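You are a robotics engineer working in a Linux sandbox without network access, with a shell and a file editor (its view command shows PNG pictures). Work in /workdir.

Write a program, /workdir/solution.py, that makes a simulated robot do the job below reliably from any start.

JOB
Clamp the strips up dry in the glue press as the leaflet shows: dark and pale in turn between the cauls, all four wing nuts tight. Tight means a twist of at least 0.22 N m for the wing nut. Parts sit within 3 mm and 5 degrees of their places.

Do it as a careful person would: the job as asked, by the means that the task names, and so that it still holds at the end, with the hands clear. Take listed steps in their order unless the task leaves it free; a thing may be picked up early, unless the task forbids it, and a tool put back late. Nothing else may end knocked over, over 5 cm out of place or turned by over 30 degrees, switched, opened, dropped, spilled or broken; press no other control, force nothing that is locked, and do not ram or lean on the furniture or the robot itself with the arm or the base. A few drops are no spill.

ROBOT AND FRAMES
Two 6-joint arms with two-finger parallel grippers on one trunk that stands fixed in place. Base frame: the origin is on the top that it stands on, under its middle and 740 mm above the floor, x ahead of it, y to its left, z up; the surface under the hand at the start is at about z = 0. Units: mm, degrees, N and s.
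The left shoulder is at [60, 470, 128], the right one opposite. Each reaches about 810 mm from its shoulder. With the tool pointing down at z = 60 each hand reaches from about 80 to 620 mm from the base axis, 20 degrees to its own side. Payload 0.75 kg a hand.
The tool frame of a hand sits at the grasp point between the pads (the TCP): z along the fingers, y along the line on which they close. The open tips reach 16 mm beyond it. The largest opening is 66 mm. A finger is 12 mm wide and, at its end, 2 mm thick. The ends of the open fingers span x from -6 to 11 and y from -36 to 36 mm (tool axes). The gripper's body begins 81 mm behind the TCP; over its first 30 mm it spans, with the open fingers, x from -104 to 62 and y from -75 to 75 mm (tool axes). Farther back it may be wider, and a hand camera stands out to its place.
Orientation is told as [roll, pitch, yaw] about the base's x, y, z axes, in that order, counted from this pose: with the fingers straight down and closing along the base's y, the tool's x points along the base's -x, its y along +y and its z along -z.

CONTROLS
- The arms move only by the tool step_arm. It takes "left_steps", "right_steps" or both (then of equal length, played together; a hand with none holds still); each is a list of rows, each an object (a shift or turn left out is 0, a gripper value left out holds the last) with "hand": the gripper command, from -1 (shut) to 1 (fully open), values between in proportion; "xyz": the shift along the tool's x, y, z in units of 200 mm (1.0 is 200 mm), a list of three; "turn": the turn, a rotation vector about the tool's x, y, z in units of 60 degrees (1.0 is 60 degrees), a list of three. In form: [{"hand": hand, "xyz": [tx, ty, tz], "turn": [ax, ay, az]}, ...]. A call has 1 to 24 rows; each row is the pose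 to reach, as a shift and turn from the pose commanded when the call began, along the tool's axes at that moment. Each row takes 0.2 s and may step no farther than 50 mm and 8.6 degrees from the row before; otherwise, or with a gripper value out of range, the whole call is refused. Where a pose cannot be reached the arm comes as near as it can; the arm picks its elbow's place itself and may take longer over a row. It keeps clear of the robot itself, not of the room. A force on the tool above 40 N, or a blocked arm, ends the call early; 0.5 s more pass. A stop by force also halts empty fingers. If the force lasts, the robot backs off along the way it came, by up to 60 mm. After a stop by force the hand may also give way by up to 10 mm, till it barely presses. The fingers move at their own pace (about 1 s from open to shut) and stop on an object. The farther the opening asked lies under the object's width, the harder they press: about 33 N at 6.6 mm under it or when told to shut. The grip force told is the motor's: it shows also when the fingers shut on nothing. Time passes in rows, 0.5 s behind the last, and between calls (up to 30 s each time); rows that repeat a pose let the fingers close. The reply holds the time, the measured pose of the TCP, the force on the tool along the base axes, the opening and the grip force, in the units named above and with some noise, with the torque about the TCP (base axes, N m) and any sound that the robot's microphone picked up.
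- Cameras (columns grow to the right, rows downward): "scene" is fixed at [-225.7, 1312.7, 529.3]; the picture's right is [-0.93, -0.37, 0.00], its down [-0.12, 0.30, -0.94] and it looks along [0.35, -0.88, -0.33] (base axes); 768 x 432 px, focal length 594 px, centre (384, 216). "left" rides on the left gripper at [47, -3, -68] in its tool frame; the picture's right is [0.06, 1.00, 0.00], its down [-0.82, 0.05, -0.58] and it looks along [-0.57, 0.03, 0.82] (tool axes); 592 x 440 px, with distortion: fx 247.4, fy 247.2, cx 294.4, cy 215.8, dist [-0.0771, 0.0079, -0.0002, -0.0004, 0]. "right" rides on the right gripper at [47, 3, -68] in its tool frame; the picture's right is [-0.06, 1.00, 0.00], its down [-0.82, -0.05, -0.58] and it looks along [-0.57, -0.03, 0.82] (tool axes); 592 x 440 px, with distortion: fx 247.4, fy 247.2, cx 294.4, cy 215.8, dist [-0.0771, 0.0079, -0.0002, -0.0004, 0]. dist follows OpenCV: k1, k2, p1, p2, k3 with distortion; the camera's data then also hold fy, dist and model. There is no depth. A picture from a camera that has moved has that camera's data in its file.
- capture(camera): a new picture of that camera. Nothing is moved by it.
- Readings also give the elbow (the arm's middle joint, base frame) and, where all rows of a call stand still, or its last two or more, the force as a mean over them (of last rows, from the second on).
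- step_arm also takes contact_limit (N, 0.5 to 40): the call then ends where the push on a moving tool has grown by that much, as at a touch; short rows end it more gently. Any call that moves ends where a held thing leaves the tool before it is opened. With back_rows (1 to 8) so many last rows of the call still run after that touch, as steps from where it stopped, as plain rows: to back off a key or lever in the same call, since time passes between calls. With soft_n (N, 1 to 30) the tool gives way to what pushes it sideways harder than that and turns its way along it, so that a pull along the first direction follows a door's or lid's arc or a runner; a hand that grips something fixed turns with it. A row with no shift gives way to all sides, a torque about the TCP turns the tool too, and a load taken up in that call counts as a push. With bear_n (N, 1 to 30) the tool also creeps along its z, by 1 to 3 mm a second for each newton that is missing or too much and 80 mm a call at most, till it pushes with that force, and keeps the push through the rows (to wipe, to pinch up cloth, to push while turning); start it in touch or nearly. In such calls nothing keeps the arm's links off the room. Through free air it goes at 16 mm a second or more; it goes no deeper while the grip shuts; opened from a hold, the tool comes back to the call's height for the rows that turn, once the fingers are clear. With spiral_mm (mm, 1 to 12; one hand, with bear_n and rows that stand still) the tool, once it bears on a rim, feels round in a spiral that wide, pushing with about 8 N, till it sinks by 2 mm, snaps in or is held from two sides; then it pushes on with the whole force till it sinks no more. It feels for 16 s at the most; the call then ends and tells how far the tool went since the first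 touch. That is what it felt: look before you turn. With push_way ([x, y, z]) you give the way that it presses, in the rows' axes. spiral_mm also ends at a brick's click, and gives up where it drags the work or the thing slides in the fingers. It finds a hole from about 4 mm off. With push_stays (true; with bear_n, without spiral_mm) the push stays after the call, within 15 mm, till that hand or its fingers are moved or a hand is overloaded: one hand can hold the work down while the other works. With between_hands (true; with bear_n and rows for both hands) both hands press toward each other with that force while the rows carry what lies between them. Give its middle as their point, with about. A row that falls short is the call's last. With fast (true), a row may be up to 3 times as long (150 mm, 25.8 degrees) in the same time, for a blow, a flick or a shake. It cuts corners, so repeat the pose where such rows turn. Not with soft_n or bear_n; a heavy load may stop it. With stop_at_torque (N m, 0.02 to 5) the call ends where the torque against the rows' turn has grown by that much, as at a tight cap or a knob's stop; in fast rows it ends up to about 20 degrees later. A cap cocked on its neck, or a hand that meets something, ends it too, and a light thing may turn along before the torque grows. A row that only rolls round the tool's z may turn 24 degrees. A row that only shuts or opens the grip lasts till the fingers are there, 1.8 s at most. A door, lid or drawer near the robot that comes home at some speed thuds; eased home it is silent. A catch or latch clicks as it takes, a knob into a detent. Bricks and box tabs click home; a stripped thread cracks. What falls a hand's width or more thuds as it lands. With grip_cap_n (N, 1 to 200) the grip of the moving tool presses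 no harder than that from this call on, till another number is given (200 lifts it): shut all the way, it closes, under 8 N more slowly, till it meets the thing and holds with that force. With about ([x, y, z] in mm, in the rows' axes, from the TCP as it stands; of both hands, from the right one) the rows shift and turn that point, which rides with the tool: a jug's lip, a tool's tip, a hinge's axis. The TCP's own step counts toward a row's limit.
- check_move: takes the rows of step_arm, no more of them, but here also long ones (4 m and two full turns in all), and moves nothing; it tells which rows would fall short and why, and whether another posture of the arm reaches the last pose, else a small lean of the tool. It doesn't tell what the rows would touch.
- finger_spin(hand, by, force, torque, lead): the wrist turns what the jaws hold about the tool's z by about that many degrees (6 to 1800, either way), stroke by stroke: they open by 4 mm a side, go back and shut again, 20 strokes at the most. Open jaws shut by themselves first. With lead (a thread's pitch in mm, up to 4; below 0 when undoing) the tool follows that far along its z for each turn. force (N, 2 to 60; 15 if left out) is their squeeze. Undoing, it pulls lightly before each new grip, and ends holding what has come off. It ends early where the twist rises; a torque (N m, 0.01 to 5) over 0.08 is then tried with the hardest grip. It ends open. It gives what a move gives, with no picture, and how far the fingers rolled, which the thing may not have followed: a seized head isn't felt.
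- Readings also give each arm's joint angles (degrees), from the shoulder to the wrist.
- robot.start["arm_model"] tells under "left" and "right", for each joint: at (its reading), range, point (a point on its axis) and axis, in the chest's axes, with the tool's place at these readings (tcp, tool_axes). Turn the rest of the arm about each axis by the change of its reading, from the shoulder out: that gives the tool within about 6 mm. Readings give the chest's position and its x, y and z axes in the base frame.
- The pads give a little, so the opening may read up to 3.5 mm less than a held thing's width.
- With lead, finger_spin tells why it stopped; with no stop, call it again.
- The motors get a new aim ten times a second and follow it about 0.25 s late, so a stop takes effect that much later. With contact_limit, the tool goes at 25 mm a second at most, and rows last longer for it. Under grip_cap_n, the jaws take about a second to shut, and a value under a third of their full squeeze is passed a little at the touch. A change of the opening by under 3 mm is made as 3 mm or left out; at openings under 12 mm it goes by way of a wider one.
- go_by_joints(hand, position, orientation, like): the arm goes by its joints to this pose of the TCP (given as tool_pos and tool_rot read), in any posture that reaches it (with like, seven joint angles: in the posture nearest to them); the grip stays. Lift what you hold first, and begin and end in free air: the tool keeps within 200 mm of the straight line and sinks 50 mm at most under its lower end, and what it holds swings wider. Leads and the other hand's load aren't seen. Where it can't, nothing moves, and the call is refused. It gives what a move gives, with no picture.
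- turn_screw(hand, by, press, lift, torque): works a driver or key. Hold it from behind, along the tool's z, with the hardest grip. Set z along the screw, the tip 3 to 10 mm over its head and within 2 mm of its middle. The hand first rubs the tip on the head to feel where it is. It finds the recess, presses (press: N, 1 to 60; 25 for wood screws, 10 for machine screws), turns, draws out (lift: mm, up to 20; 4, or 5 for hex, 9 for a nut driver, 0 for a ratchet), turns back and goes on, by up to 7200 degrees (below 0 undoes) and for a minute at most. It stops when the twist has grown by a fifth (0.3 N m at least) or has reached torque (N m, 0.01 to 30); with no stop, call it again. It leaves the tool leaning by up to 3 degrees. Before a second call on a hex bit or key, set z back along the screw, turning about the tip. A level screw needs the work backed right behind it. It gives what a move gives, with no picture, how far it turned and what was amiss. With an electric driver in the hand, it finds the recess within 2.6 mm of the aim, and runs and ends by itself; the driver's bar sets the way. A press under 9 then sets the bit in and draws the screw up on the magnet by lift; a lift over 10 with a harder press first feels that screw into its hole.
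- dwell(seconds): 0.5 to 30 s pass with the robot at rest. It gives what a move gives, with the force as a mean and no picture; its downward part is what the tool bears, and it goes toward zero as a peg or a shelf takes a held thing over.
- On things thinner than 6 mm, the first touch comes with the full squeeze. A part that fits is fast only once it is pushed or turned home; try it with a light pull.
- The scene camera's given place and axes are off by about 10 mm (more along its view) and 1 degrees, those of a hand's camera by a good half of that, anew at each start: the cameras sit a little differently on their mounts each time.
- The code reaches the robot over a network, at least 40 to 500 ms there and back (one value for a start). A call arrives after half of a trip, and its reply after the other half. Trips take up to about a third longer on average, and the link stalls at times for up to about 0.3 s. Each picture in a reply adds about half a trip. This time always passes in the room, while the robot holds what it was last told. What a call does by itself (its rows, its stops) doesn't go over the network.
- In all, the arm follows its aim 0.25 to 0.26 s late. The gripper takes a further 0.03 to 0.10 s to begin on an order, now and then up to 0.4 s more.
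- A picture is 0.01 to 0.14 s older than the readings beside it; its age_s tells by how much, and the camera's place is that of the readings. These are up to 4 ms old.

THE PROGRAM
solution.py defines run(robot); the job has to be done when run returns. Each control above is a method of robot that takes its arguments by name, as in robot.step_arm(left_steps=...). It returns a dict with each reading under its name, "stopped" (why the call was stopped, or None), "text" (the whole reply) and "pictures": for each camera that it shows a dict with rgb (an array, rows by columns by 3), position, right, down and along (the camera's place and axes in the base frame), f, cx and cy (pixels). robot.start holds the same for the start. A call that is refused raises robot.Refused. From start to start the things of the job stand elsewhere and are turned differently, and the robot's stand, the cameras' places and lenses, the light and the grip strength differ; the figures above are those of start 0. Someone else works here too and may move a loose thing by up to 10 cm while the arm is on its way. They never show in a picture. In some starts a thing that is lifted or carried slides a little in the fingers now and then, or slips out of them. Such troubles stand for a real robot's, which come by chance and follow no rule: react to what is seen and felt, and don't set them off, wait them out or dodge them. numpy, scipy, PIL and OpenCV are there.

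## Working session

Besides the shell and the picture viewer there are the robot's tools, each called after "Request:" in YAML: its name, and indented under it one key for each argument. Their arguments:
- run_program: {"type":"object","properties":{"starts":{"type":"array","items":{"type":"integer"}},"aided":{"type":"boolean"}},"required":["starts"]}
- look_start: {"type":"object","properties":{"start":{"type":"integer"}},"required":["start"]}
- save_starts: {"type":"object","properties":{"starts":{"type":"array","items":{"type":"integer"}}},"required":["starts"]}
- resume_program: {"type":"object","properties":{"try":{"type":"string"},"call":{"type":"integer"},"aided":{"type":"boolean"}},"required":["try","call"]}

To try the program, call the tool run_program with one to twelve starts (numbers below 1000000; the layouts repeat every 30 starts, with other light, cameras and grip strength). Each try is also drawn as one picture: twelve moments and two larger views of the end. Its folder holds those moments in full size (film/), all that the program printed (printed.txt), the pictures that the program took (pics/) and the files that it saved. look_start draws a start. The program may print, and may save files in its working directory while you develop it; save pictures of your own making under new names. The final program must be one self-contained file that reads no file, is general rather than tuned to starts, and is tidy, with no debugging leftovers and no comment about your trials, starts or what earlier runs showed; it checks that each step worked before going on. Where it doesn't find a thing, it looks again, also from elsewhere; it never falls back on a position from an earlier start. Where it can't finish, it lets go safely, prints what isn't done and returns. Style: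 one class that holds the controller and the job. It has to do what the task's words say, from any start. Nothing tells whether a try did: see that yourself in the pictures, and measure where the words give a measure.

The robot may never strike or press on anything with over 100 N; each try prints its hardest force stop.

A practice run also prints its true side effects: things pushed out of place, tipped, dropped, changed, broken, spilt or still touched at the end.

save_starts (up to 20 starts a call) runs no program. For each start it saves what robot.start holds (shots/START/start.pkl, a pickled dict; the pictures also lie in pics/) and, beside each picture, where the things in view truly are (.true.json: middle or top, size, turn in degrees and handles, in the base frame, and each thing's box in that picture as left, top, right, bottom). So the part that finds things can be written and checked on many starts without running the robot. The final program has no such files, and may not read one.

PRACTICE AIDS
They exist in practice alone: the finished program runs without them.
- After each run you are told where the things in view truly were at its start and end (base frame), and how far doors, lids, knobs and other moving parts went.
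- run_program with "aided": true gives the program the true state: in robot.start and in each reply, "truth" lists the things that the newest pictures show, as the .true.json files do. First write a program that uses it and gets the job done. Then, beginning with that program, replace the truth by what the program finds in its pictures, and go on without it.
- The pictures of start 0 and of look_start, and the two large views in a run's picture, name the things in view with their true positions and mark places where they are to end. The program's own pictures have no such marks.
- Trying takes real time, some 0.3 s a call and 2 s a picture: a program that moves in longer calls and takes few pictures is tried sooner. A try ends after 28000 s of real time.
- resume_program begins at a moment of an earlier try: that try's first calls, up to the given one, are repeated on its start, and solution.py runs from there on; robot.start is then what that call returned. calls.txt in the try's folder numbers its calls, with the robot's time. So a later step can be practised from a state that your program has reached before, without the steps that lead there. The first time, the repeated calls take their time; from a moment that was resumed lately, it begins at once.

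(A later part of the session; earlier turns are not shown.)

```bash
cd /workdir; cat src/p3_state.py src/p4_vision.py
```

```text
# --------------------------------------------------------------------- job
# Spreads are standard deviations of a twist.

SLACK = np.array([0.4, 0.4, 0.4, 0.08, 0.08, 0.08])
GRAIN = np.array([0.06, 0.06, 0.06, 0.03, 0.03, 0.03])
LOOSE = (2, 2, 3, 7, 7, 4)
SLIPS = ((1.5, 0.3, 1.5, 1, 3, 1), (6, 0.5, 6, 2, 15, 2))
FAINT, SEEN, FAIR, SURE = 0.32, 0.45, 0.5, 0.62
HOVER = 45.0
TIGHT, TWIST_PER_DEGREE = 0.36, 0.08
WHOLE_TABLE = (340, 0), (300, 680)
SMALL_PARTS = {PIN: "guide pin", WASHER: "washer", NUT: "wing nut"}
PLANKS = {"green caul": (CAUL, 2), "dark strip": (STRIP, 3), "pale strip": (STRIP, 3), "cross batten": (BATTEN, 2)}
LAYERS = ["green caul"] + ["dark strip", "pale strip"] * 3 + ["green caul"]


def flat(shift, turn):
    """Spread of a thing that lies on a known level."""
    return np.array([shift, shift, 0.1, 0.03, 0.03, turn])


def part_name(shape, colour):
    """What a thing of this shape and colour is; None if it is no part of the job."""
    red, green, blue = colour
    if shape in (WASHER, NUT):
        return SMALL_PARTS[shape] if red - blue < 0.3 * red else None
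    if shape in (PIN, BATTEN):
        return SMALL_PARTS.get(shape, "cross batten") if red > blue + 15 else None
    if green > red:
        return "green caul"
    return "dark strip" if red - green > 1.1 * (green - blue) else "pale strip"


def stand_in(shape, placed=False):
    """A thing that is still being looked for."""
    return Record(shape=shape, slot=True, holder=None, placed=placed)


def make_grip(point, facing, tilt, width, opening, cost=0.0, play=0.0, about=np.eye(4), depth=0.0):
    """A tool pose in a thing's frame that pinches point, so much deeper; play is how far it may be raised."""
    tool = about @ hand_pose((0, 0, 0), facing, tilt)
    return Record(tool=shifted(tool, point - apply(tool, PINCH - depth * UP)), width=width, opening=opening,
                  play=play, cost=cost)


def make_goal(pose, rise, spare=0.0, cost=0.0, final=True):
    """A place for a thing: it comes in from rise above it, and may be let go up to spare above it."""
    return Record(pose=pose, rise=rise, spare=spare, cost=cost, final=final)


def plank_grips(shape):
    return [make_grip((along, 0, low - shape.thickness / 2), facing, tilt, shape.width, shape.width + spare,
                      (tilt / 25) ** 2 + abs(along) / 15 + (11 - spare) / 4 + (low - 4) / 3, 6)
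            for facing in (0, 180) for tilt in range(-30, 41, 5) for spare in (11, 6)
            for along in (0, -18, 18, -40, 40)[:5 if shape is BATTEN else 3] for low in (4, 12)[:1 + (shape is BATTEN)]]


def touch_grips(shape):
    """The fingertips on a plank's upper face, to slide it: spread along it, or shut."""
    top = shape.thickness / 2 + FINGERTIP - PINCH[2]
    return ([make_grip((0, 0, top), facing, tilt, 0, 40, (tilt / 25) ** 2)
             for facing in (90, 270) for tilt in range(-30, 41, 10)]
            + [make_grip((along, 0, top + 1), facing, tilt, 0, 4, 3 + (tilt / 25) ** 2 + abs(along) / 10)
               for facing in range(0, 360, 30) for tilt in (-30, 0, 20, 40) for along in (0, -25, 25)])


def pin_grips():
    return [make_grip((0, 0, end * 31), facing, tilt, 10, 26, (tilt / 30) ** 2, 3.5, turned(x=90 - 90 * end))
            for end in (1, -1) for facing in range(0, 360, 15) for tilt in (-40, 0, 10, 20, 30, 40, 55)]


def washer_grips():
    return [make_grip((0, 0, 0), facing, tilt, 28, 38, (tilt / 25) ** 2, 4.5)
            for facing in range(0, 360, 15) for tilt in range(0, 36, 5)]


def nut_grips():
    """Across the wing tips of a nut that stands."""
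    return [make_grip((0, 0, 14.5), facing, tilt, WING_SPAN, WING_SPAN + 11, ((tilt - 10) / 25) ** 2, depth=5)
            for facing in (90, 270) for tilt in range(-30, 51, 5)]


def lying_grips(about):
    """Across the wing tips of a nut that lies, or over the ends of its hub; about is level, with x along the hub."""
    rolled, _, tipped = about[:3, 2] / RAD
    return ([make_grip((0, 0, 15.5), facing, tilt, WING_SPAN, WING_SPAN + 11, (tilt / 45) ** 4 + (rolled / 4) ** 2,
                       8, about, 4) for facing in (0, 180) for tilt in range(-35, 56, 5)]
            + [make_grip(5.5 * UP + 6 * about[:3, 2], facing, tilt, 11, 25, 4 + (tilt / 30) ** 2 + (tipped / 6) ** 2,
                         0, about) for facing in (90, 270) for tilt in range(-40, 51, 10)])


class GluePress:
    """Controls both arms and does the job."""

    def __init__(self, robot):
        self.robot = robot
        self.random = np.random.default_rng(0)
        self.cov = np.zeros((0, 0))
        self.blocks, self.things = [], []
        self.press = self.rack = None
        self.arms = [self.new_arm("left", 1), self.new_arm("right", -1)]

    # ------------------------------------------------------------ estimate

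    def new_block(self, pose, spread, **more):
        """Six more unknowns for the filter: a pose in its parent's frame."""
        block = Record(slot=slice(len(self.cov), len(self.cov) + 6), **more)
        self.cov = np.pad(self.cov, (0, 6))
        self.blocks.append(block)
        self.assume(block, pose, spread)
        return block

    def assume(self, block, pose, spread, pivot=(0, 0, 0)):
        """Start a block afresh; its twists turn about the pivot, given in its own frame."""
        block.pose, block.pivot = pose, np.array(pivot, float)
        self.cov[block.slot] = self.cov[:, block.slot] = 0
        self.doubt(block, spread)

    def doubt(self, block, spread):
        self.cov[block.slot, block.slot] += np.diag(np.square(spread))

    def new_thing(self, name, shape, pose, spread):
        thing = self.new_block(pose, spread, name=name, shape=shape, holder=None, placed=False, lost=False,
                               plan=None)
        self.things.append(thing)
        return thing

    def new_arm(self, name, side):
        start = self.robot.start
        read = self.read_tool(start, name)
        arm = Record(name=name, side=side, shoulder=frame((60, side * 470, 128)), offset=np.zeros(6),
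                     width=start[name + "_width"], asked=OPEN, at_work=True, wall=590.0,
                     way=np.ones(6), trim=np.zeros((2, 6)), adrift=False,
                     told_mount=inverse(read) @ self.read_camera(start["pictures"][name]))
        arm.q = self.read_joints(arm, read)
        arm.joints = self.new_block(None, np.zeros(6))
        arm.base, arm.mount = self.new_block(arm.shoulder, GRAIN), self.new_block(arm.told_mount, GRAIN)
        arm.slack = self.new_block(np.eye(4), SLACK)
        self.doubt_arm(arm)
        # The hand starts out commanded level, and sags below that.
        arm.command = self.read_joints(arm, hand_pose(read[:3, 3] + 7.8 * UP, start[name + "_tool_rot"][2]))
        return arm

    def doubt_arm(self, arm):
        self.assume(arm.joints, None, (1.5, 1.5, 1.5, 3, 3, 3))
        self.assume(arm.base, arm.base.pose, (5, 5, 4, 0.4, 0.4, 0))
        self.assume(arm.mount, arm.mount.pose, (5, 5, 7, 0.5, 0.5, 0.5))

    @staticmethod
    def read_tool(reply, name):
        roll, pitch, yaw = reply[name + "_tool_rot"]
        return frame(reply[name + "_tool_pos"], (0, 0, yaw)) @ turned(y=pitch) @ turned(x=roll) @ TOOL_DOWN

    @staticmethod
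    def read_camera(picture):
        axes = np.array([picture["right"], picture["down"], picture["along"]], float).T
        return frame(picture["position"], Rotation.from_matrix(axes).as_rotvec(degrees=True))

    @staticmethod
    def read_joints(arm, read):
        return joint_angles(arm.side, inverse(arm.shoulder) @ read)[0]

    def note_joints(self, arm, q):
        """Take new joint readings; what the arm model leaves unexplained fades with the way gone."""
        keep = math.exp(-np.abs(q - arm.q).max() / 15)
        arm.q, arm.slack.pose = q, blend(np.eye(4), arm.slack.pose, keep)
        self.cov[arm.slack.slot] *= keep
        self.cov[:, arm.slack.slot] *= keep
        self.doubt(arm.slack, SLACK * math.sqrt(1 - keep ** 2))

    def tool(self, arm, q=None):
        """Where the tool truly is at these joint readings."""
        q = arm.q if q is None else q
        return arm.base.pose @ joint_frames(arm.side, q + arm.offset)[-1] @ arm.slack.pose

    def where(self, thing):
        return self.tool(thing.holder) @ thing.pose if thing.holder else thing.pose

    def held(self, arm):
        return next((thing for thing in self.things if thing.holder is arm), None)

    def influence(self, block, arm, centre):
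        """How the filter's unknowns twist a block (riding on an arm, or not) about centre."""
        matrix, parent = np.zeros((6, len(self.cov))), np.eye(4)
        if arm:
            frames = [arm.base.pose @ pose for pose in joint_frames(arm.side, arm.q + arm.offset)]
            parent = frames[-1] @ arm.slack.pose
            matrix[:, arm.joints.slot] = joint_twists(arm.side, frames, centre)
            matrix[:, arm.base.slot] = lever(np.eye(3), arm.base.pose[:3, 3], centre)
            matrix[:, arm.slack.slot] = lever(frames[-1][:3, :3], parent[:3, 3], centre)
        if block.slot:
            matrix[:, block.slot] = lever(parent[:3, :3], apply(parent @ block.pose, block.pivot), centre)
        return matrix

    def trial(self, view, thing):
        """Fit a thing to the arm's present view, within what the filter allows."""
        arm, pose = view.arm, self.where(thing)
        view.camera = self.tool(arm) @ arm.mount.pose
        pivot = apply(pose, thing.pivot)
        effect = self.influence(thing, thing.holder, pivot) - self.influence(arm.mount, arm, pivot)
        before = effect @ self.cov @ effect.T + np.diag(GRAIN ** 2)
        return Record(**vars(self.fit([view], thing, pose, pivot, before)), effect=effect, before=before)

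    def learn(self, view, fit):
        gain = np.linalg.solve(fit.before, fit.effect @ self.cov).T
        change = gain @ fit.twist
        self.cov -= gain @ (fit.before - fit.cov) @ gain.T
        self.cov = (self.cov + self.cov.T) / 2
        for block in self.blocks:
            if block.pose is not None:
                block.pose = twisted(block.pose, change[block.slot], apply(block.pose, block.pivot))
        for arm in self.arms:
            arm.offset = arm.offset + change[arm.joints.slot]
        view.camera = self.tool(view.arm) @ view.arm.mount.pose

    def measure(self, view, thing, least=SEEN, shifts=()):
        """Learn from a thing in a view if it matches; it may have moved by one of the shifts (spreads)."""
        cov, options = self.cov, []
        for rank, spread in enumerate([np.zeros(6), *shifts]):
            self.cov = cov.copy()
            self.doubt(thing, spread) if rank else None
            fit = self.trial(view, thing)
            share = min(1, (fit.count + 1) / (options[0][1].count + 1)) if rank else 1
            options.append((fit.match * share - 0.06 * rank, fit, self.cov))
        _, fit, self.cov = max(options, key=lambda option: option[0])
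        if fit.match < least:
            self.cov = cov
            return None
        self.learn(view, fit)
        return fit

    # -------------------------------------------------------------- vision

    def snap(self, arm):
        picture = self.robot.capture(camera=arm.name)["pictures"][arm.name]
        self.note_joints(arm, self.read_joints(arm, self.read_camera(picture) @ inverse(arm.told_mount)))
        other = self.other(arm)
        return Record(arm=arm, q=arm.q, width=arm.width, rgb=np.asarray(picture["rgb"])[..., :3].astype(np.uint8),
                      focal=np.array([picture["f"], picture.get("fy", picture["f"])]),
                      centre=np.array([picture["cx"], picture["cy"]]), distortion=picture.get("dist", [0] * 5),
                      camera=self.tool(arm) @ arm.mount.pose,
                      other_hand=[(self.tool(other) @ pose, shape) for pose, shape in hand_parts(other.width)])

    def look(self, arm):
        """Take a picture, and place the camera by the press and the rack."""
        view = self.snap(arm)
        for fixture in (self.press, self.rack):
            self.measure(view, fixture)
        return view

    def in_the_way(self, view, but=None):
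        """Everything known that can hide something in a view."""
        tool = view.camera @ inverse(view.arm.mount.pose)
        return ([(tool @ pose, shape) for pose, shape in hand_parts(view.width)[:2]] + view.other_hand
                + [(self.where(thing), thing.shape) for thing in self.things if thing is not but and not thing.lost])

    def marks(self, view, thing, pose, pivot, spacing=3.0):
        """Evenly spaced points on the edges that a thing at this pose would show in a view."""
        eye = view.camera[:3, 3]
        edges = np.vstack([thing.shape.edges, *limbs(thing.shape.rounds, apply(inverse(pose), eye))])
        pixels = project(view, apply(pose, edges[:, :3]))
        way = np.minimum(np.linalg.norm(np.diff(pixels, axis=0, prepend=0), axis=1), spacing).cumsum()
        keep = np.unique(way // spacing, return_index=True)[1]
        keep = keep[in_picture(view, pixels[keep])]
        own = [(pose, thing.shape)] if thing.slot is None else self.in_the_way(view, thing) + [(pose, thing.shape)]
        keep = keep[visible(eye, apply(pose, edges[keep, :3]), own)]
        edges, pixels, points = edges[keep], pixels[keep], apply(pose, edges[keep, :3])
        slopes = np.stack([project(view, points + 0.01 * axis) - pixels for axis in np.eye(3)], -1) / 0.01
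        tangents, darker = (np.einsum("nij,nj->ni", slopes, edges[:, k:k + 3] @ pose[:3, :3].T) for k in (3, 6))
        normals = tangents[:, ::-1] * (-1, 1) / (np.linalg.norm(tangents, axis=1, keepdims=True) + 1e-9)
        polarity = np.sign((normals * darker).sum(1))
        if thing.slot and (thing.holder or thing.placed):
            polarity = polarity * (edges[:, 9] > 2.5)
        pull = np.einsum("ni,nij->nj", normals, slopes)
        return Record(view=view, points=points, pixels=pixels, normals=normals, polarity=polarity,
                      weights=edges[:, 9], jacobian=np.c_[pull, np.cross(points - pivot, pull) * RAD])

    @staticmethod
    def probe(marks, reach):
        """The four strongest edges across each mark: their offsets in pixels, and strengths."""
        steps = np.arange(-reach - 3, reach + 3.01, 0.5)
        across = marks.pixels[:, None] + steps[:, None] * marks.normals[:, None]
        along = (marks.normals[:, ::-1] * (-1, 1))[:, None]
        light = cv2.LUT(marks.view.rgb, (np.arange(256, dtype=np.float32) / 255) ** 2.2)
        profile = sum(sample(light, across + k * along) for k in (-1, 0, 1)) / 3
        slope = 2 * gaussian_filter1d(profile, 1.6, axis=1, order=1)
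        steep = np.sqrt((slope ** 2).mean(2))
        before, middle, after = steep[:, :-2], steep[:, 1:-1], steep[:, 2:]
        peaks = ((middle > before) & (middle >= after) & (np.abs(steps[1:-1]) <= reach)
                 & (slope.mean(2)[:, 1:-1] * marks.polarity[:, None] <= 0.2 * middle))
        contrast = peaks * middle * 116 / (profile[:, 1:-1].mean(2) + 0.005) ** 0.545
        offsets = steps[1:-1] + np.clip((before - after) / 4 / np.minimum(before - 2 * middle + after, -1e-6), -0.3, 0.3)
        best = np.argsort(-contrast, 1)[:, :4]
        return np.take_along_axis(offsets, best, 1), np.clip((np.take_along_axis(contrast, best, 1) - 1.5) / 6, 0, 1)

    def edge_map(self, view, blur):
        """Blurred edge directions of a view, with and without their sense; the fingers are left out."""
        smooth = cv2.GaussianBlur(view.rgb.astype(np.float32), (0, 0), 1.0)
        gx, gy = cv2.Sobel(smooth, -1, 1, 0, scale=1 / 8), cv2.Sobel(smooth, -1, 0, 1, scale=1 / 8)
        power = (gx * gx + gy * gy).mean(2, keepdims=True) + 9
        field = np.dstack([gx.mean(2), gy.mean(2), (gx * gx - gy * gy).mean(2), 2 * (gx * gy).mean(2)])
        field[..., :2] *= np.sqrt(power - 8.99)
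        return cv2.GaussianBlur(field / power, (0, 0), blur) * math.hypot(1, blur / 1.5)

    def hunt(self, all_marks, pivot, cov, doubt):
        """Random search, within a covariance, for the twist that lays the marks on edges."""
        values, vectors = np.linalg.eigh(cov)
        root, best = vectors * np.sqrt(np.maximum(values, 0)), np.zeros(6)
        for scale, count in ((1.2, 2000), (0.4, 700), (0.12, 500)):
            draws = np.vstack([best, best + scale * self.random.standard_normal((count, 6))])
            twists = draws @ root.T
            turns = Rotation.from_rotvec(twists[:, 3:], degrees=True).as_matrix()
            score, total = 0, 0
            for marks in all_marks:
                points = (marks.points - pivot) @ turns.transpose(0, 2, 1) + (pivot + twists[:, :3])[:, None]
                pixels = project(marks.view, points)
                field = sample(self.edge_map(marks.view, max(0.7, doubt * scale / 6)), pixels)
                (nx, ny), signed = marks.normals.T, marks.polarity != 0
                wanted = np.c_[-marks.normals * marks.polarity[:, None], nx * nx - ny * ny, 2 * nx * ny]
                wanted *= (marks.weights * np.where(signed, 0.5, 1))[:, None]
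                score = score + np.einsum("dnk,nk,dn->d", field, wanted, in_picture(marks.view, pixels))
                total += marks.weights.sum()
            best = draws[np.argmax(score / total - 0.004 * (draws ** 2).sum(1))]
        return root @ best

    def fit(self, views, thing, pose, pivot, cov):
        """The twist about pivot that lays a thing's edges on those in the views, and how well it does."""
        def marks_at(twist, spacing=3.0):
            found = (self.marks(view, thing, twisted(pose, twist, pivot), pivot + twist[:3], spacing) for view in views)
            found = [marks for marks in found if len(marks.points)]
            return found if sum(len(marks.points) for marks in found) * spacing >= 30 else []

        fit = Record(twist=np.zeros(6), cov=cov, match=0.0, count=0, pose=pose)
        all_marks = marks_at(fit.twist)
        if not all_marks:
            return fit
        jacobian = np.vstack([marks.jacobian for marks in all_marks])
        doubt = math.sqrt(np.percentile(((jacobian @ cov) * jacobian).sum(1), 80))
        if doubt > 2.5:
            fit.twist = self.hunt(marks_at(fit.twist, 3.0 + len(jacobian) / 60) or all_marks, pivot, cov, doubt)
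        for reach, widths in ((6, (2.5, 2.5, 1.5, 1.5)), (3, (1.0, 1.0, 0.7, 0.7, 0.7))):
            all_marks, start = marks_at(fit.twist), fit.twist
            if not all_marks:
                return fit
            jacobian = np.vstack([marks.jacobian for marks in all_marks])
            offsets, strengths = map(np.vstack, zip(*(self.probe(marks, reach) for marks in all_marks)))
            for width in widths:
                misses = (jacobian @ (fit.twist - start))[:, None] - offsets
                shares = strengths * np.exp(-0.5 * (misses / width) ** 2)
                found = shares.sum(1)
                matches = found / (found + 0.15) * strengths.max(1)
                weights = matches / width ** 2 / (1 + len(found) / 100)
                information = (jacobian.T * weights) @ jacobian
                push = jacobian.T @ (weights * (shares * misses).sum(1) / (found + 1e-9))
                fit.cov = cov @ np.linalg.inv(np.eye(6) + information @ cov)
                fit.twist = fit.cov @ (information @ fit.twist - push)
        weights = np.concatenate([marks.weights for marks in all_marks])
        fit.match = float(np.average(matches, weights=weights))
        if hasattr(thing.shape, "thickness") and not thing.placed and (weights > 1).sum() > 8:
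            # Only its ends and holes tell whether a plank has moved along itself.
            fit.match = min(fit.match, matches[weights > 1].mean() + 0.2)
        fit.count, fit.pose = len(matches), twisted(pose, fit.twist, pivot)
        return fit

    def edge_layer(self, views, grid):
        """Edge directions, with and without their sense, that the views show on a level grid."""
        field, cover = 0, 0.2
        for view in views:
            eye, pixels, coarse = view.camera[:3, 3], project(view, grid), grid[::3, ::3]
            seen = visible(eye, coarse.reshape(-1, 3), self.in_the_way(view))
            seen = cv2.resize(seen.reshape(coarse.shape[:2]).astype(np.uint8), grid.shape[1::-1])
            seen = cv2.erode(seen * in_picture(view, pixels), np.ones((5, 5)))
            weight = seen * ((eye[2] - grid[..., 2]) / np.linalg.norm(grid - eye, axis=2)) ** 2
            grey = cv2.GaussianBlur(sample(view.rgb.astype(np.float32).mean(2), pixels), (0, 0), 1.0)
            slope = np.array([cv2.Sobel(grey, -1, 0, 1, scale=1 / 8), cv2.Sobel(grey, -1, 1, 0, scale=1 / 8)])
            gx, gy = slope / (np.hypot(*slope) + 3)
            field, cover = field + weight * np.array([gx, gy, gx * gx - gy * gy, 2 * gx * gy]), cover + weight
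        return (field / cover).astype(np.float32)

    def scan(self, views, shape, rests, centre, span, count, least=0.12, step=2.5):
        """Likely poses of a shape in an area, best first; rests are the poses to try, over the origin."""
        models = [seen_from_above(shape, rest) for rest in rests]
        everywhere = np.vstack([points for points, _ in models])
        rim, floor = int(np.abs(everywhere[:, :2]).max() / step) + 2, everywhere[:, 2].min()
        xs, ys = (centre[k] + step * np.arange(-int(span[k] / step) - rim, int(span[k] / step) + rim + 1) for k in (0, 1))
        layers = [self.edge_layer(views, np.stack(np.broadcast_arrays(xs[:, None], ys, z), -1))
                  for z in np.arange(floor, everywhere[:, 2].max() + 1.3, 2.5)]
        score, best, poses = -1, 0, []
        for index, (points, wanted) in enumerate(models):
            i, j, k = (np.round((points - floor * UP) / (step, step, 2.5)).astype(int) + (rim, rim, 0)).T
            kernels = np.zeros((len(layers), 4, 2 * rim + 1, 2 * rim + 1), np.float32)
            np.add.at(kernels, (k, slice(None), i, j), wanted)
            total = sum(cv2.filter2D(layers[layer][channel], -1, kernels[layer, channel])
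                        for layer, channel in np.argwhere(kernels.any((2, 3))))[rim:-rim, rim:-rim]
            best, score = np.where(total > score, index, best), np.maximum(total, score)
        while len(poses) < count and score.max() > least:
            i, j = np.unravel_index(score.argmax(), score.shape)
            poses.append(shifted(rests[best[i, j]], (xs[i + rim], ys[j + rim], 0)))
            cv2.circle(score, (int(j), int(i)), int(14 / step), 0, -1)
        return poses

    def confirm(self, views, thing, pose, spread):
        """Refine a likely pose in the views that show it best."""
        shown = [len(self.marks(view, thing, pose, pose[:3, 3]).points) for view in views]
        best = [views[k] for k in np.argsort(shown)[::-1][:3]]
        fit = self.fit(best, thing, pose, pose[:3, 3], np.diag(np.square(spread)))
        fit.views = best
        return fit

    def colour(self, views, thing, pose):
        """The median colour of a thing's face."""
        points, colours = apply(pose, thing.shape.face), []
        for view in views:
            pixels = project(view, points)
            seen = in_picture(view, pixels) & visible(view.camera[:3, 3], points, self.in_the_way(view, thing))
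            colours += list(sample(view.rgb, pixels[None])[0][seen])
        return np.median(colours, 0) if len(colours) > 5 else None
```

```bash
cd /workdir; cat src/p5_motion.py src/p6_plan.py
```

```text
    # -------------------------------------------------------------- motion

    def other(self, arm):
        return self.arms[arm is self.arms[0]]

    @staticmethod
    def solve(arm, tool):
        """Joint readings at which the tool truly is at a pose (None if out of reach), and the stretch."""
        q, stretch = joint_angles(arm.side, inverse(arm.base.pose) @ tool @ inverse(arm.slack.pose))
        q = q - arm.offset
        return q if stretch < REACH and (q > JOINT_LOW).all() and (q < JOINT_HIGH).all() else None, stretch

    def joints_for(self, arm, tool):
        q = self.solve(arm, tool)[0]
        if q is None:
            raise NoWay("a pose is out of reach")
        return q

    def strain(self, arm, tool):
        """How awkward a pose is for an arm; infinite if it leaves no reserve."""
        q, stretch = self.solve(arm, tool)
        if q is None or stretch > REACH - 4 or min((q - JOINT_LOW).min(), (JOINT_HIGH - q).min()) < 5:
            return math.inf
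        return (max(0, stretch - 560) / 22) ** 2 + (q[3] / 50) ** 2 + (q[5] / 130) ** 2

    def send(self, arm, commands, width=None, **options):
        """Play commanded joint angles, one set to a row; tell whether that was cut short."""
        for first in range(0, len(commands), 24):
            start, rows = inverse(joint_frames(arm.side, arm.command)[-1]), []
            for q in commands[first:first + 24]:
                step = start @ joint_frames(arm.side, q)[-1]
                rows.append({"xyz": (step[:3, 3] / 200).tolist(), "turn": (turn_between(np.eye(4), step) / 60).tolist()})
            if width is not None:
                arm.asked, rows[0]["hand"] = width, 2 * min(width, OPEN) / OPEN - 1
            reply = self.robot.step_arm(**{arm.name + "_steps": rows}, **options)
            arm.command, arm.width, arm.reply = q, reply[arm.name + "_width"], reply
            self.note_joints(arm, self.read_joints(arm, self.read_tool(reply, arm.name)))
            if reply["stopped"] or "out of reach" in reply["text"]:
                # The robot has set its command anew; the next move in free air shows where to.
                arm.command, arm.trim, arm.adrift = arm.q, np.zeros((2, 6)), True
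                return True
        return False

    @staticmethod
    def lead(arm, q):
        """How far the command has to be ahead of the joints, going the way they last went."""
        sag, friction = joint_lag(arm.side, q)
        return arm.way * friction - sag + np.where(arm.way > 0, *arm.trim)

    @staticmethod
    def paced(arm, commands, speed):
        """Rows along a string of commands that start and end gently; speed is in mm a row."""
        commands = np.array(commands)
        poses = [joint_frames(arm.side, q)[-1] for q in commands]
        effort = np.cumsum([0] + [max(size(b[:3, 3] - a[:3, 3]), 5.4 * size(turn_between(a, b)), 1e-3) / speed
                                  for a, b in zip(poses, poses[1:])])
        for count in itertools.count(2):
            steps = np.minimum(1, np.minimum(np.arange(1, count + 1) / 2, np.arange(count, 0, -1) / 3))
            if steps.sum() >= effort[-1]:
                at = steps.cumsum() / steps.sum() * effort[-1]
                return list(np.array([np.interp(at, effort, joint) for joint in commands.T]).T)

    def follow(self, arm, legs, speed, width=None, free=True):
        """Take the joints through strings of readings; in free air, learn the lead from the result."""
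        rows, last = [arm.command], arm.q
        for leg in legs:
            commands = [rows[-1]]
            for q in leg:
                way = np.where(np.abs(q - last) > 0.05, np.sign(q - last), arm.way)
                if (way != arm.way).any():
                    # Joints that turn back take up their friction before any of them moves on.
                    arm.way = way
                    commands.append(last + self.lead(arm, last))
                commands.append(q + self.lead(arm, q))
                last = q
            rows += self.paced(arm, commands, speed)
        if self.send(arm, rows[1:] + rows[-1:] * 2, width):
            raise Trouble(f"the {arm.name} arm was stopped")
        if free and arm.adrift:
            arm.command, arm.adrift = arm.command + arm.q - last, False
        elif free:
            share = np.where([arm.way > 0, arm.way < 0], 0.5, 0.3)
            arm.trim = np.clip(arm.trim + share * (last - arm.q), -1.5, 1.5)

    def straight(self, arm, start, end, spacing=10.0):
        count = int(max(size(end[:3, 3] - start[:3, 3]), 3 * size(turn_between(start, end))) / spacing) + 1
        return [self.joints_for(arm, blend(start, end, k / count)) for k in range(1, count + 1)]

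    def glide(self, arm, tool, speed=15, width=None, free=True):
        """Move in a straight line."""
        self.follow(arm, [self.straight(arm, self.tool(arm), tool)], speed, width, free)

    def settle(self, arm, tool, tolerance, points=(PINCH,), tries=8):
        """Correct the pose till the given points of the hand are where they should be; height counts less."""
        for attempt in range(tries + 1):
            miss = max(size(each * (1, 1, 0.4)) for each in apply(self.tool(arm), points) - apply(tool, points))
            if miss < tolerance or attempt == tries:
                return miss
            self.follow(arm, [[self.joints_for(arm, tool)]], 15)

    def set_fingers(self, arm, width):
        self.send(arm, [arm.command], width)

    def travel(self, arm, goal, width=None):
        """Go to a pose by a way that is clear of everything known."""
        if self.other(arm).at_work:
            self.park(self.other(arm))
        self.move_clear(arm, goal, width)
        arm.at_work = True

    def move_clear(self, arm, goal, width=None):
        if width is not None and width < arm.width - 3:
            self.set_fingers(arm, width)
        legs = self.route(arm, goal, max(arm.width, width or 0))
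        arm.trim *= 0.4
        self.follow(arm, legs, 30 if self.held(arm) else 40, width)

    def park(self, arm):
        self.move_clear(arm, hand_pose((320, arm.side * 460, 280)))
        arm.at_work = False

    # ------------------------------------------------------------ planning

    def obstacles(self, arm=None, but=None):
        """Points on everything that an arm has to keep off."""
        bodies = [(self.where(thing), thing.shape) for thing in self.things if thing is not but and not thing.holder]
        bodies += [(frame((60, y, 0)), ARM_FOOT) for y in (470, -470)] + [(np.eye(4), MAST)]
        if self.press and not self.named("leaflet"):
            bodies += [(shifted(self.press.pose, (260, y, 0)), LEAFLET) for y in (60, -60)]
        if arm:
            other = self.other(arm)
            bodies += [(self.tool(other) @ pose, shape) for pose, shape in hand_parts(other.width)]
        return np.vstack([apply(pose, shape.cloud) for pose, shape in bodies])

    def room(self, cloud, tool, width, load=None):
        """Clearance of the hand, and of what it holds, from a cloud, the table and the side walls."""
        parts = [(tool @ pose, shape) for pose, shape in hand_parts(width) + ([(load.pose, load.shape)] if load else [])]
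        corners = np.vstack([apply(pose, shape.corners) for pose, shape in parts])
        floor, walls = corners[:, 2].min(), [arm.wall - (arm.side * corners[:, 1]).max() for arm in self.arms]
        return min(gap_to(cloud, parts), max(floor, min(3 * floor, 6)), *walls)

    def within_reach(self, arm, tool):
        """The pose drawn toward the shoulder till the arm reaches it with ease."""
        inward = unit((arm.base.pose[:3, 3] - apply(tool, (0, 0, -HAND_LENGTH))) * (1, 1, 0))
        for distance in range(0, 300, 5):
            if self.solve(arm, shifted(tool, distance * inward))[1] < REACH - 5:
                return shifted(tool, distance * inward)
        return tool

    def route(self, arm, goal, width):
        """Legs that lead to a pose: away from the start, across, and in to the goal."""
        cloud, load, start = self.obstacles(arm), self.held(arm), self.tool(arm)
        ends = [(pose[:3, 3], self.room(cloud, pose, width, load)) for pose in (start, goal)]

        def clear(leg, limits, widening=0.0, least=-math.inf):
            for tool in (self.tool(arm, leg[k]) for k in self.random.permutation(len(leg))):
                needed = min(20, *(gap - 1.5 + widening * size(tool[:3, 3] - at) for at, gap in limits))
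                if self.room(cloud, tool, width, load) < max(needed, least):
                    return False
            return True

        def ways_out(pose):
            yield 0, [self.joints_for(arm, pose)]
            ways = [(UP, 0), (-pose[:3, 2], 5)] + [(unit(turned(z=a)[:3, 0] + 2 * UP), 60) for a in range(0, 360, 90)]
            for (way, extra), distance in itertools.product(ways, (30, 60, 100, 150, 210)):
                try:
                    top = self.within_reach(arm, shifted(pose, distance * way))
                    yield distance + extra, [self.joints_for(arm, pose)] + self.straight(arm, pose, top)
                except NoWay:
                    continue

        if ends[1][1] < 0:
            raise NoWay("the hand has no room")
        outs, ins, checked = list(ways_out(start)), list(ways_out(goal)), {}
        for (_, out), (_, back) in sorted(itertools.product(outs, ins), key=lambda pair: pair[0][0] + pair[1][0]):
            for leg, end in zip((out, back), ends):
                if id(leg) not in checked:
                    checked[id(leg)] = clear(leg[1:], [end])
            if checked[id(out)] and checked[id(back)]:
                swing = np.abs(back[-1] - out[-1]) @ (9, 8, 7, 3, 4, 2)
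                across = list(np.linspace(out[-1], back[-1], int(swing / 18) + 2)[1:])
                if clear(across, ends, 0.15, 0.5):
                    return [leg for leg in (out[1:], across, back[-2::-1]) if leg]
        raise NoWay("the arm has no clear way")

    def viewpoint(self, arm, target, distance, facing, slant, clearance=25):
        """The free pose nearest to the one asked from which the camera has target just ahead of the fingers."""
        cloud, options = self.obstacles(arm), []
        for swing, tip, back in itertools.product(range(-180, 180, 15), range(-10, 41, 10), (1, 1.25, 1.6)):
            tool = hand_pose((0, 0, 0), facing + swing, slant + tip - 12)
            ray = apply(tool @ turned(y=-12), UP)
            tool = shifted(tool, target - back * distance * ray - apply(tool, arm.mount.pose[:3, 3]))
            if slant + tip <= 65:
                options.append(((swing / 30) ** 2 + (tip / 12) ** 2 + 8 * (back - 1) + self.strain(arm, tool) / 2, tool))
        for cost, tool in sorted(options, key=lambda option: option[0]):
            if cost < math.inf and self.room(cloud, tool, OPEN, self.held(arm)) >= clearance:
                return cost, tool
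        return math.inf, None

    def peek(self, arm, target, distance, swing=0, slant=15, facing=None):
        """Go and look at a point; swing turns the camera from the arm's own direction."""
        target = np.array(target, float)
        if facing is None:
            facing = heading(target - arm.shoulder[:3, 3]) + arm.side * swing
        tool = self.viewpoint(arm, target, distance, facing, slant)[1]
        if tool is None:
            raise NoWay("there is no place to look from")
        self.travel(arm, tool, None if self.held(arm) else OPEN)
        return self.look(arm) if self.rack else self.snap(arm)

    def nearest_arm(self, point):
        return min(self.arms, key=lambda arm: size(point[:2] - arm.shoulder[:2, 3]) - 40 * arm.at_work)

    def level(self, points):
        """Height of the highest bare surface under some points."""
        for fixture, half, top in ((self.press, (62, 125), PRESS_TOP), (self.rack, (50, 160), RACK_TOP)):
            if (np.abs(apply(inverse(fixture.pose), points)[..., :2]) < half).all(-1).any():
                return top
        return 0.0

    def plan(self, thing, grips, goals, arms=None):
        """The easiest arm, grip and goal for moving a thing, or None."""
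        def room_above(tool, opening, heights):
            near, gap = cloud[np.abs(cloud[:, 1] - tool[1, 3]) < 230], math.inf
            for height in heights:
                gap = gap if gap < 1.2 else min(gap, self.room(near, shifted(tool, height * UP), opening))
            return gap

        def hidden(arm, grip, goal):
            pose = shifted(goal.pose, goal.rise / 2 * UP)
            eye = (pose @ grip @ arm.mount.pose)[:3, 3]
            return 1 - visible(eye, apply(pose, thing.shape.keys), [(self.press.pose, PRESS)]).mean()

        cloud, level, options = self.obstacles(but=thing), self.level(apply(thing.pose, thing.shape.corners)), []
        for grip in grips:
            tool = thing.pose @ grip.tool
            lift = level + 1.6 - apply(tool, box((-1.3, 8.5), (-grip.opening / 2, grip.opening / 2), [FINGERTIP]))[:, 2].min()
            if tool[2, 2] > -0.5 or lift > grip.play:
                continue
            tool = shifted(tool, max(lift, 0) * UP)
            for arm in arms or self.arms:
                pick = Record(arm=arm, grip=inverse(thing.pose) @ tool, width=grip.width, opening=grip.opening, gap=None)
                cost = grip.cost + (self.strain(arm, tool) + self.strain(arm, shifted(tool, HOVER * UP))) / 2
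                for goal in goals if cost < math.inf else ():
                    end = goal.pose @ pick.grip
                    if end[2, 2] < -0.5:
                        strain = (self.strain(arm, end) + self.strain(arm, shifted(end, goal.rise * UP))) / 2
                        options.append((cost + strain + goal.cost + 0.3 * self.other(arm).at_work, pick, goal))
        best = None
        for cost, pick, goal in sorted(options, key=lambda option: option[0]):
            if cost >= (best.cost if best else math.inf):
                break
            if pick.gap is None:
                pick.gap = room_above(thing.pose @ pick.grip, pick.opening, (0, 12, 28, HOVER))
            for fall in np.arange(0, goal.spare + 1, 4) if pick.gap > 1.2 else ():
                gap = room_above(goal.pose @ pick.grip, pick.opening, np.linspace(fall, goal.rise, 4))
                total = (cost + fall / 10 + max(0, 5 - pick.gap) + max(0, 6 - gap) / 2
                         + 8 * hidden(pick.arm, pick.grip, goal))
                if gap > 1.2 and total < (best.cost if best else math.inf):
                    best = Record(**vars(pick), thing=thing, origin=thing.pose, goal=goal, fall=fall, cost=total)
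                if gap > 6:
                    break
        return best
```

```bash
cd /workdir; cat src/p7_find.py
```

```text
    # ------------------------------------------------------- finding things

    def find_press(self):
        for (x, y), arm in itertools.product(((250, 0), (330, 80), (180, -80)), self.arms):
            view = self.peek(arm, (x, y + arm.side * 30, 0), 370, slant=20, facing=0)
            for pose in self.scan([view], PRESS, yawed(21, 3), (270, 0), (180, 280), 3, step=4):
                fit = self.confirm([view], stand_in(PRESS), pose, (6, 6, 12, 3, 3, 3))
                if fit.match > SURE and fit.count > 80:
                    self.press = self.new_thing("press", PRESS, frame(fit.pose[:3, 3] * (1, 1, 0),
                                                (0, 0, heading(fit.pose[:, 0]))), flat(20, 4))
                    self.measure(view, self.press)
                    return [view]
        raise Trouble("the press was not found")

    def tour(self, arm):
        """Pictures of the press from all round, of the arm's side of the table, and of the fingers."""
        views, centre = [], apply(self.press.pose, (0, 0, PRESS_TOP))
        for distance, swing, slant in ((330, 50, 15), (290, -50, 15), (300, -125, 5), (290, 0, 40),
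                                       (270, 135, 5), (270, 65, 30)):
            views.append(self.peek(arm, centre + (0, arm.side * 25, 0), distance, swing, slant))
            self.measure(views[-1], self.press, SURE)
        views.append(self.peek(arm, centre + (170, arm.side * 70, 0), 300, 30, 35))
        views += self.sweep(arm, 0)
        self.travel(arm, hand_pose((380, arm.side * 440, 300), tilt=50))
        for width in (18, OPEN):
            self.set_fingers(arm, width)
            views.append(self.snap(arm))
            views[-1].fingers = True
        return views

    def sweep(self, arm, shift):
        """Pictures that cover the arm's side of the table, the first of them looking outward."""
        inner = self.press.pose[1, 3] + arm.side * 220
        rows = np.linspace(arm.side * 430, inner, 2 + (arm.side * inner < 180))
        spots = [(350, arm.side * 560, 90 * arm.side, 25)] + [(330, y, -90 * arm.side, 10) for y in rows]
        spots += [(x, arm.side * 380, 0, 10) for x in (440, 240)]
        return self.pictures(arm, [((x + shift, y + shift, 0), 370, 0, slant, facing + shift)
                                   for x, y, facing, slant in spots])

    def find_wall(self, arm, views):
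        """How far out the table is free on an arm's side."""
        foot = Record(edges=line((-200, 0, 0), (200, 0, 0), (0, -arm.side, 0)), planes=[], rounds=(),
                      centre=np.zeros(3), radius=200.0)
        outermost = max((arm.side * apply(thing.pose, thing.shape.corners)[:, 1]).max() for thing in self.things)
        nearest = max(outermost + 8, 570)
        for pose in self.scan(views, foot, yawed(3, 1), (370, arm.side * (nearest + 130)), (1, 130), 1, 0.4):
            return arm.side * pose[1, 3] - 8
        return nearest + 120

    def calibrate(self, views):
        """Work the arms' errors out anew from stored views, starting from the present estimate."""
        now = [arm.q for arm in self.arms]
        for arm in self.arms:
            self.doubt_arm(arm)
        for thing in self.things:
            self.assume(thing, thing.pose, flat(8, 2))
        for view in views:
            self.note_joints(view.arm, view.q)
            if hasattr(view, "fingers"):
                fingers = Record(shape=finger_outline(view.width), slot=None, holder=view.arm, pose=np.eye(4),
                                 pivot=np.zeros(3))
                view.fingers = self.measure(view, fingers, SURE)
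            else:
                for thing in self.things:
                    self.measure(view, thing, SURE)
        for arm, q in zip(self.arms, now):
            self.note_joints(arm, q)
            self.assume(arm.slack, np.eye(4), SLACK)
        for view in views:
            view.camera = self.tool(view.arm, view.q) @ view.arm.mount.pose

    def identify(self, views, thing, pose, spread, least):
        """The name of what the views show of this shape near a pose (None if nothing), and its fit."""
        fit = self.confirm(views, thing, pose, spread)
        colour = self.colour(fit.views, thing, fit.pose) if fit.match > least and fit.count > 35 else None
        return None if colour is None else part_name(thing.shape, colour), fit

    def make_sure(self, fit, shape):
        """Identify a small part strictly, from closer by if it was only seen from afar."""
        point, views = apply(fit.pose, shape.centre), fit.views
        if fit.match < FAIR + 0.05 or min(size(view.camera[:3, 3] - point) for view in views) > 190:
            views = self.pictures(self.nearest_arm(point), [(point, 160, swing, 20) for swing in (-40, 50)]) or views
        return self.identify(views, stand_in(shape), fit.pose, LOOSE, FAIR)

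    def spot(self, views, shape, centre, span, levels, spread):
        """Names and poses of the things of a shape in an area that are not known yet, the surest first."""
        def is_new(pose):
            return all(size(apply(pose, shape.centre) - point) > 20 for point in taken)

        taken = [apply(thing.pose, thing.shape.centre) for thing in self.things if not (thing.holder or thing.lost)]
        small, found = shape in SMALL_PARTS, []
        for level in levels:
            rests = [shifted(rest, level * UP) for rest in shape.rests]
            found += [self.identify(views, stand_in(shape), pose, spread, SEEN if small else SURE)
                      for pose in self.scan(views, shape, rests, centre, span, 12, 0.1, 1.25 if small else 2.5)
                      if is_new(pose)]
        for name, fit in sorted(found, key=lambda each: -each[1].match):
            if name and is_new(fit.pose):
                name, fit = self.make_sure(fit, shape) if small else (name, fit)
                taken.append(apply(fit.pose, shape.centre))
                if name:
                    yield name, fit.pose

    def named(self, name):
        return [thing for thing in self.things if thing.name == name]

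    def survey(self):
        """Calibrate both arms and find the press, the rack and the planks."""
        self.things, self.press, self.rack = [], None, None
        for arm in self.arms:
            self.park(arm)
        views = self.find_press()
        for arm in self.arms:
            views += self.tour(arm)
        self.calibrate(views)
        table = [view for view in views if not hasattr(view, "fingers")]
        if not all(any(getattr(view, "fingers", None) for view in views if view.arm is arm) for arm in self.arms):
            raise Trouble("the fingers were not seen")
        for shift in (40, -40, None):
            behind = self.press.pose[:2, 3] + (205, 0)
            for pose in () if self.rack else self.scan(table, RACK, yawed(20, 2), behind, (100, 150), 1):
                fit = self.confirm(table, stand_in(RACK), pose, flat(3, 2))
                if fit.match > SEEN:
                    self.rack = self.new_thing("rack", RACK, fit.pose, flat(2, 1))
            for shape in (STRIP, BATTEN):
                for name, pose in self.spot(table, shape, *WHOLE_TABLE, [0], (2, 2, 1, 0.1, 0.1, 2)):
                    if len(self.named(name)) < PLANKS[name][1]:
                        pose[2, 3] = PLANKS[name][0].thickness / 2
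                        self.new_thing(name, PLANKS[name][0], pose, flat(2, 1))
            if self.rack and all(len(self.named(name)) == count for name, (_, count) in PLANKS.items()):
                break
            if shift is None:
                raise Trouble("not all the parts were found")
            for arm in self.arms:
                more = self.sweep(arm, shift) + [self.peek(arm, apply(self.press.pose, (130, shift, 0)), 300, shift, 25)]
                views, table = views + more, table + more
        self.calibrate(views)
        for arm in self.arms:
            arm.wall = self.find_wall(arm, table)
        self.find_leaflet(table)
        self.add_small_parts()

    def find_leaflet(self, views):
        """The leaflet leans behind the rack; unless it is seen, the hands keep well away from there."""
        fit = max((self.confirm(views, stand_in(LEAFLET), self.rack.pose @ frame((80, y, 0)), (10, 30, 1, 0.1, 1, 2.5))
                   for y in (-60, 0, 60)), key=lambda fit: fit.match)
        if fit.match > SURE:
            self.new_thing("leaflet", LEAFLET, fit.pose, GRAIN)

    def add_small_parts(self):
        """Expect the pins and washers at their seats on the rack; each is looked for before it is taken."""
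        for shape, seat in [(PIN, (0, y, 54)) for y in (140, -140)] + [(WASHER, (-28, y, 27.7)) for y in RACK_ROW]:
            self.new_thing(SMALL_PARTS[shape], shape, self.rack.pose @ frame(seat), flat(2, 0))

    def find_nuts(self):
        """Search for the wing nuts, which may stand or lie anywhere on the rack."""
        for y in RACK_ROW[len(self.named("wing nut")):]:
            self.new_thing("wing nut", NUT, self.rack.pose @ frame((22, y, RACK_TOP)), GRAIN).lost = True
        self.find_lost()

    def pictures(self, arm, shots):
        """Views for those of the shots (arguments of peek) that the arm can get to."""
        views = []
        for shot in shots:
            with contextlib.suppress(NoWay):
                views.append(self.peek(arm, *shot))
        return views

    def searches(self, thing):
        """Ever wider sets of views for a lost thing, each with the middle, size and levels of its area."""
        point, small = thing.pose[:3, 3].copy(), thing.shape in SMALL_PARTS
        levels = (0, RACK_TOP + 3, PRESS_TOP) if small else (0, 10, 20)
        if small and self.level(point) == RACK_TOP:
            views = [view for arm in self.arms for view in self.pictures(arm, [
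                (apply(self.rack.pose, (15, arm.side * y, 27)), 140, swing, 30) for y, swing in ((100, -30), (35, 30))])]
            yield views, self.rack.pose[:2, 3], (85, 185), [RACK_TOP]
            yield views, self.rack.pose[:2, 3], (120, 220), levels
        point[2] = min(point[2], 70 if self.level(point) == PRESS_TOP else 10)
        arm = self.nearest_arm(point)
        views = self.pictures(arm, [(point, 190 if small else 290, swing, 12) for swing in (60, 0, -60)])
        yield views, point, (130, 130), levels
        for arm in self.arms if small else ():
            around = [point + 130 * turned(z=angle)[:3, 0] for angle in range(0, 360, 45)]
            views = views + self.pictures(arm, [(spot * (1, 1, 0), 230, 0, 10) for spot in around
                                                if arm.side * spot[1] > -150 and spot[0] > 80])
        if small:
            yield views, point, (280, 280), levels
        for shift in (30, -30):
            views = []
            for arm in self.arms:
                views += self.sweep(arm, shift)
                views += self.pictures(arm, [(apply(self.press.pose, (x, 0, 0)), 300, shift, 20) for x in (0, 130)])
            yield views, *WHOLE_TABLE, levels

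    def find_again(self, thing):
        """Search for a thing that is not where it was, and for others of its name that are lost."""
        def missing():
            return [each for each in self.named(thing.name) if each.lost]

        thing.lost = True
        for views, centre, span, levels in self.searches(thing):
            for each in missing() if views else ():
                self.follow_leads(views, each)
            for name, pose in self.spot(views, thing.shape, centre, span, levels, LOOSE) if views and missing() else ():
                if name == thing.name:
                    found = min(missing(), key=lambda each: size(each.pose[:3, 3] - pose[:3, 3]))
                    found.placed = False
                    self.rest(found, pose)
                if not missing():
                    break
            if not thing.lost:
                return
        raise Trouble(f"a {thing.name} is lost")

    def follow_leads(self, views, thing):
        """See whether a lost thing is where it last was, where it was to go, or where it came from."""
        leads = [(thing.pose, thing.placed)]
        if thing.plan and not thing.placed:
            leads = [(thing.plan.goal.pose, thing.plan.goal.final), (thing.plan.origin, False)] + leads
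        for pose, placed in leads:
            least = FAIR if thing.shape in SMALL_PARTS else SEEN if placed else SURE
            name, fit = self.identify(views, stand_in(thing.shape, placed), pose, (1.5, 1.5, 2, 3, 3, 3), least)
            if name == thing.name:
                thing.placed = placed
                return self.rest(thing, fit.pose)
        return None

    def find_lost(self):
        for thing in self.things:
            if thing.lost:
                self.find_again(thing)
```

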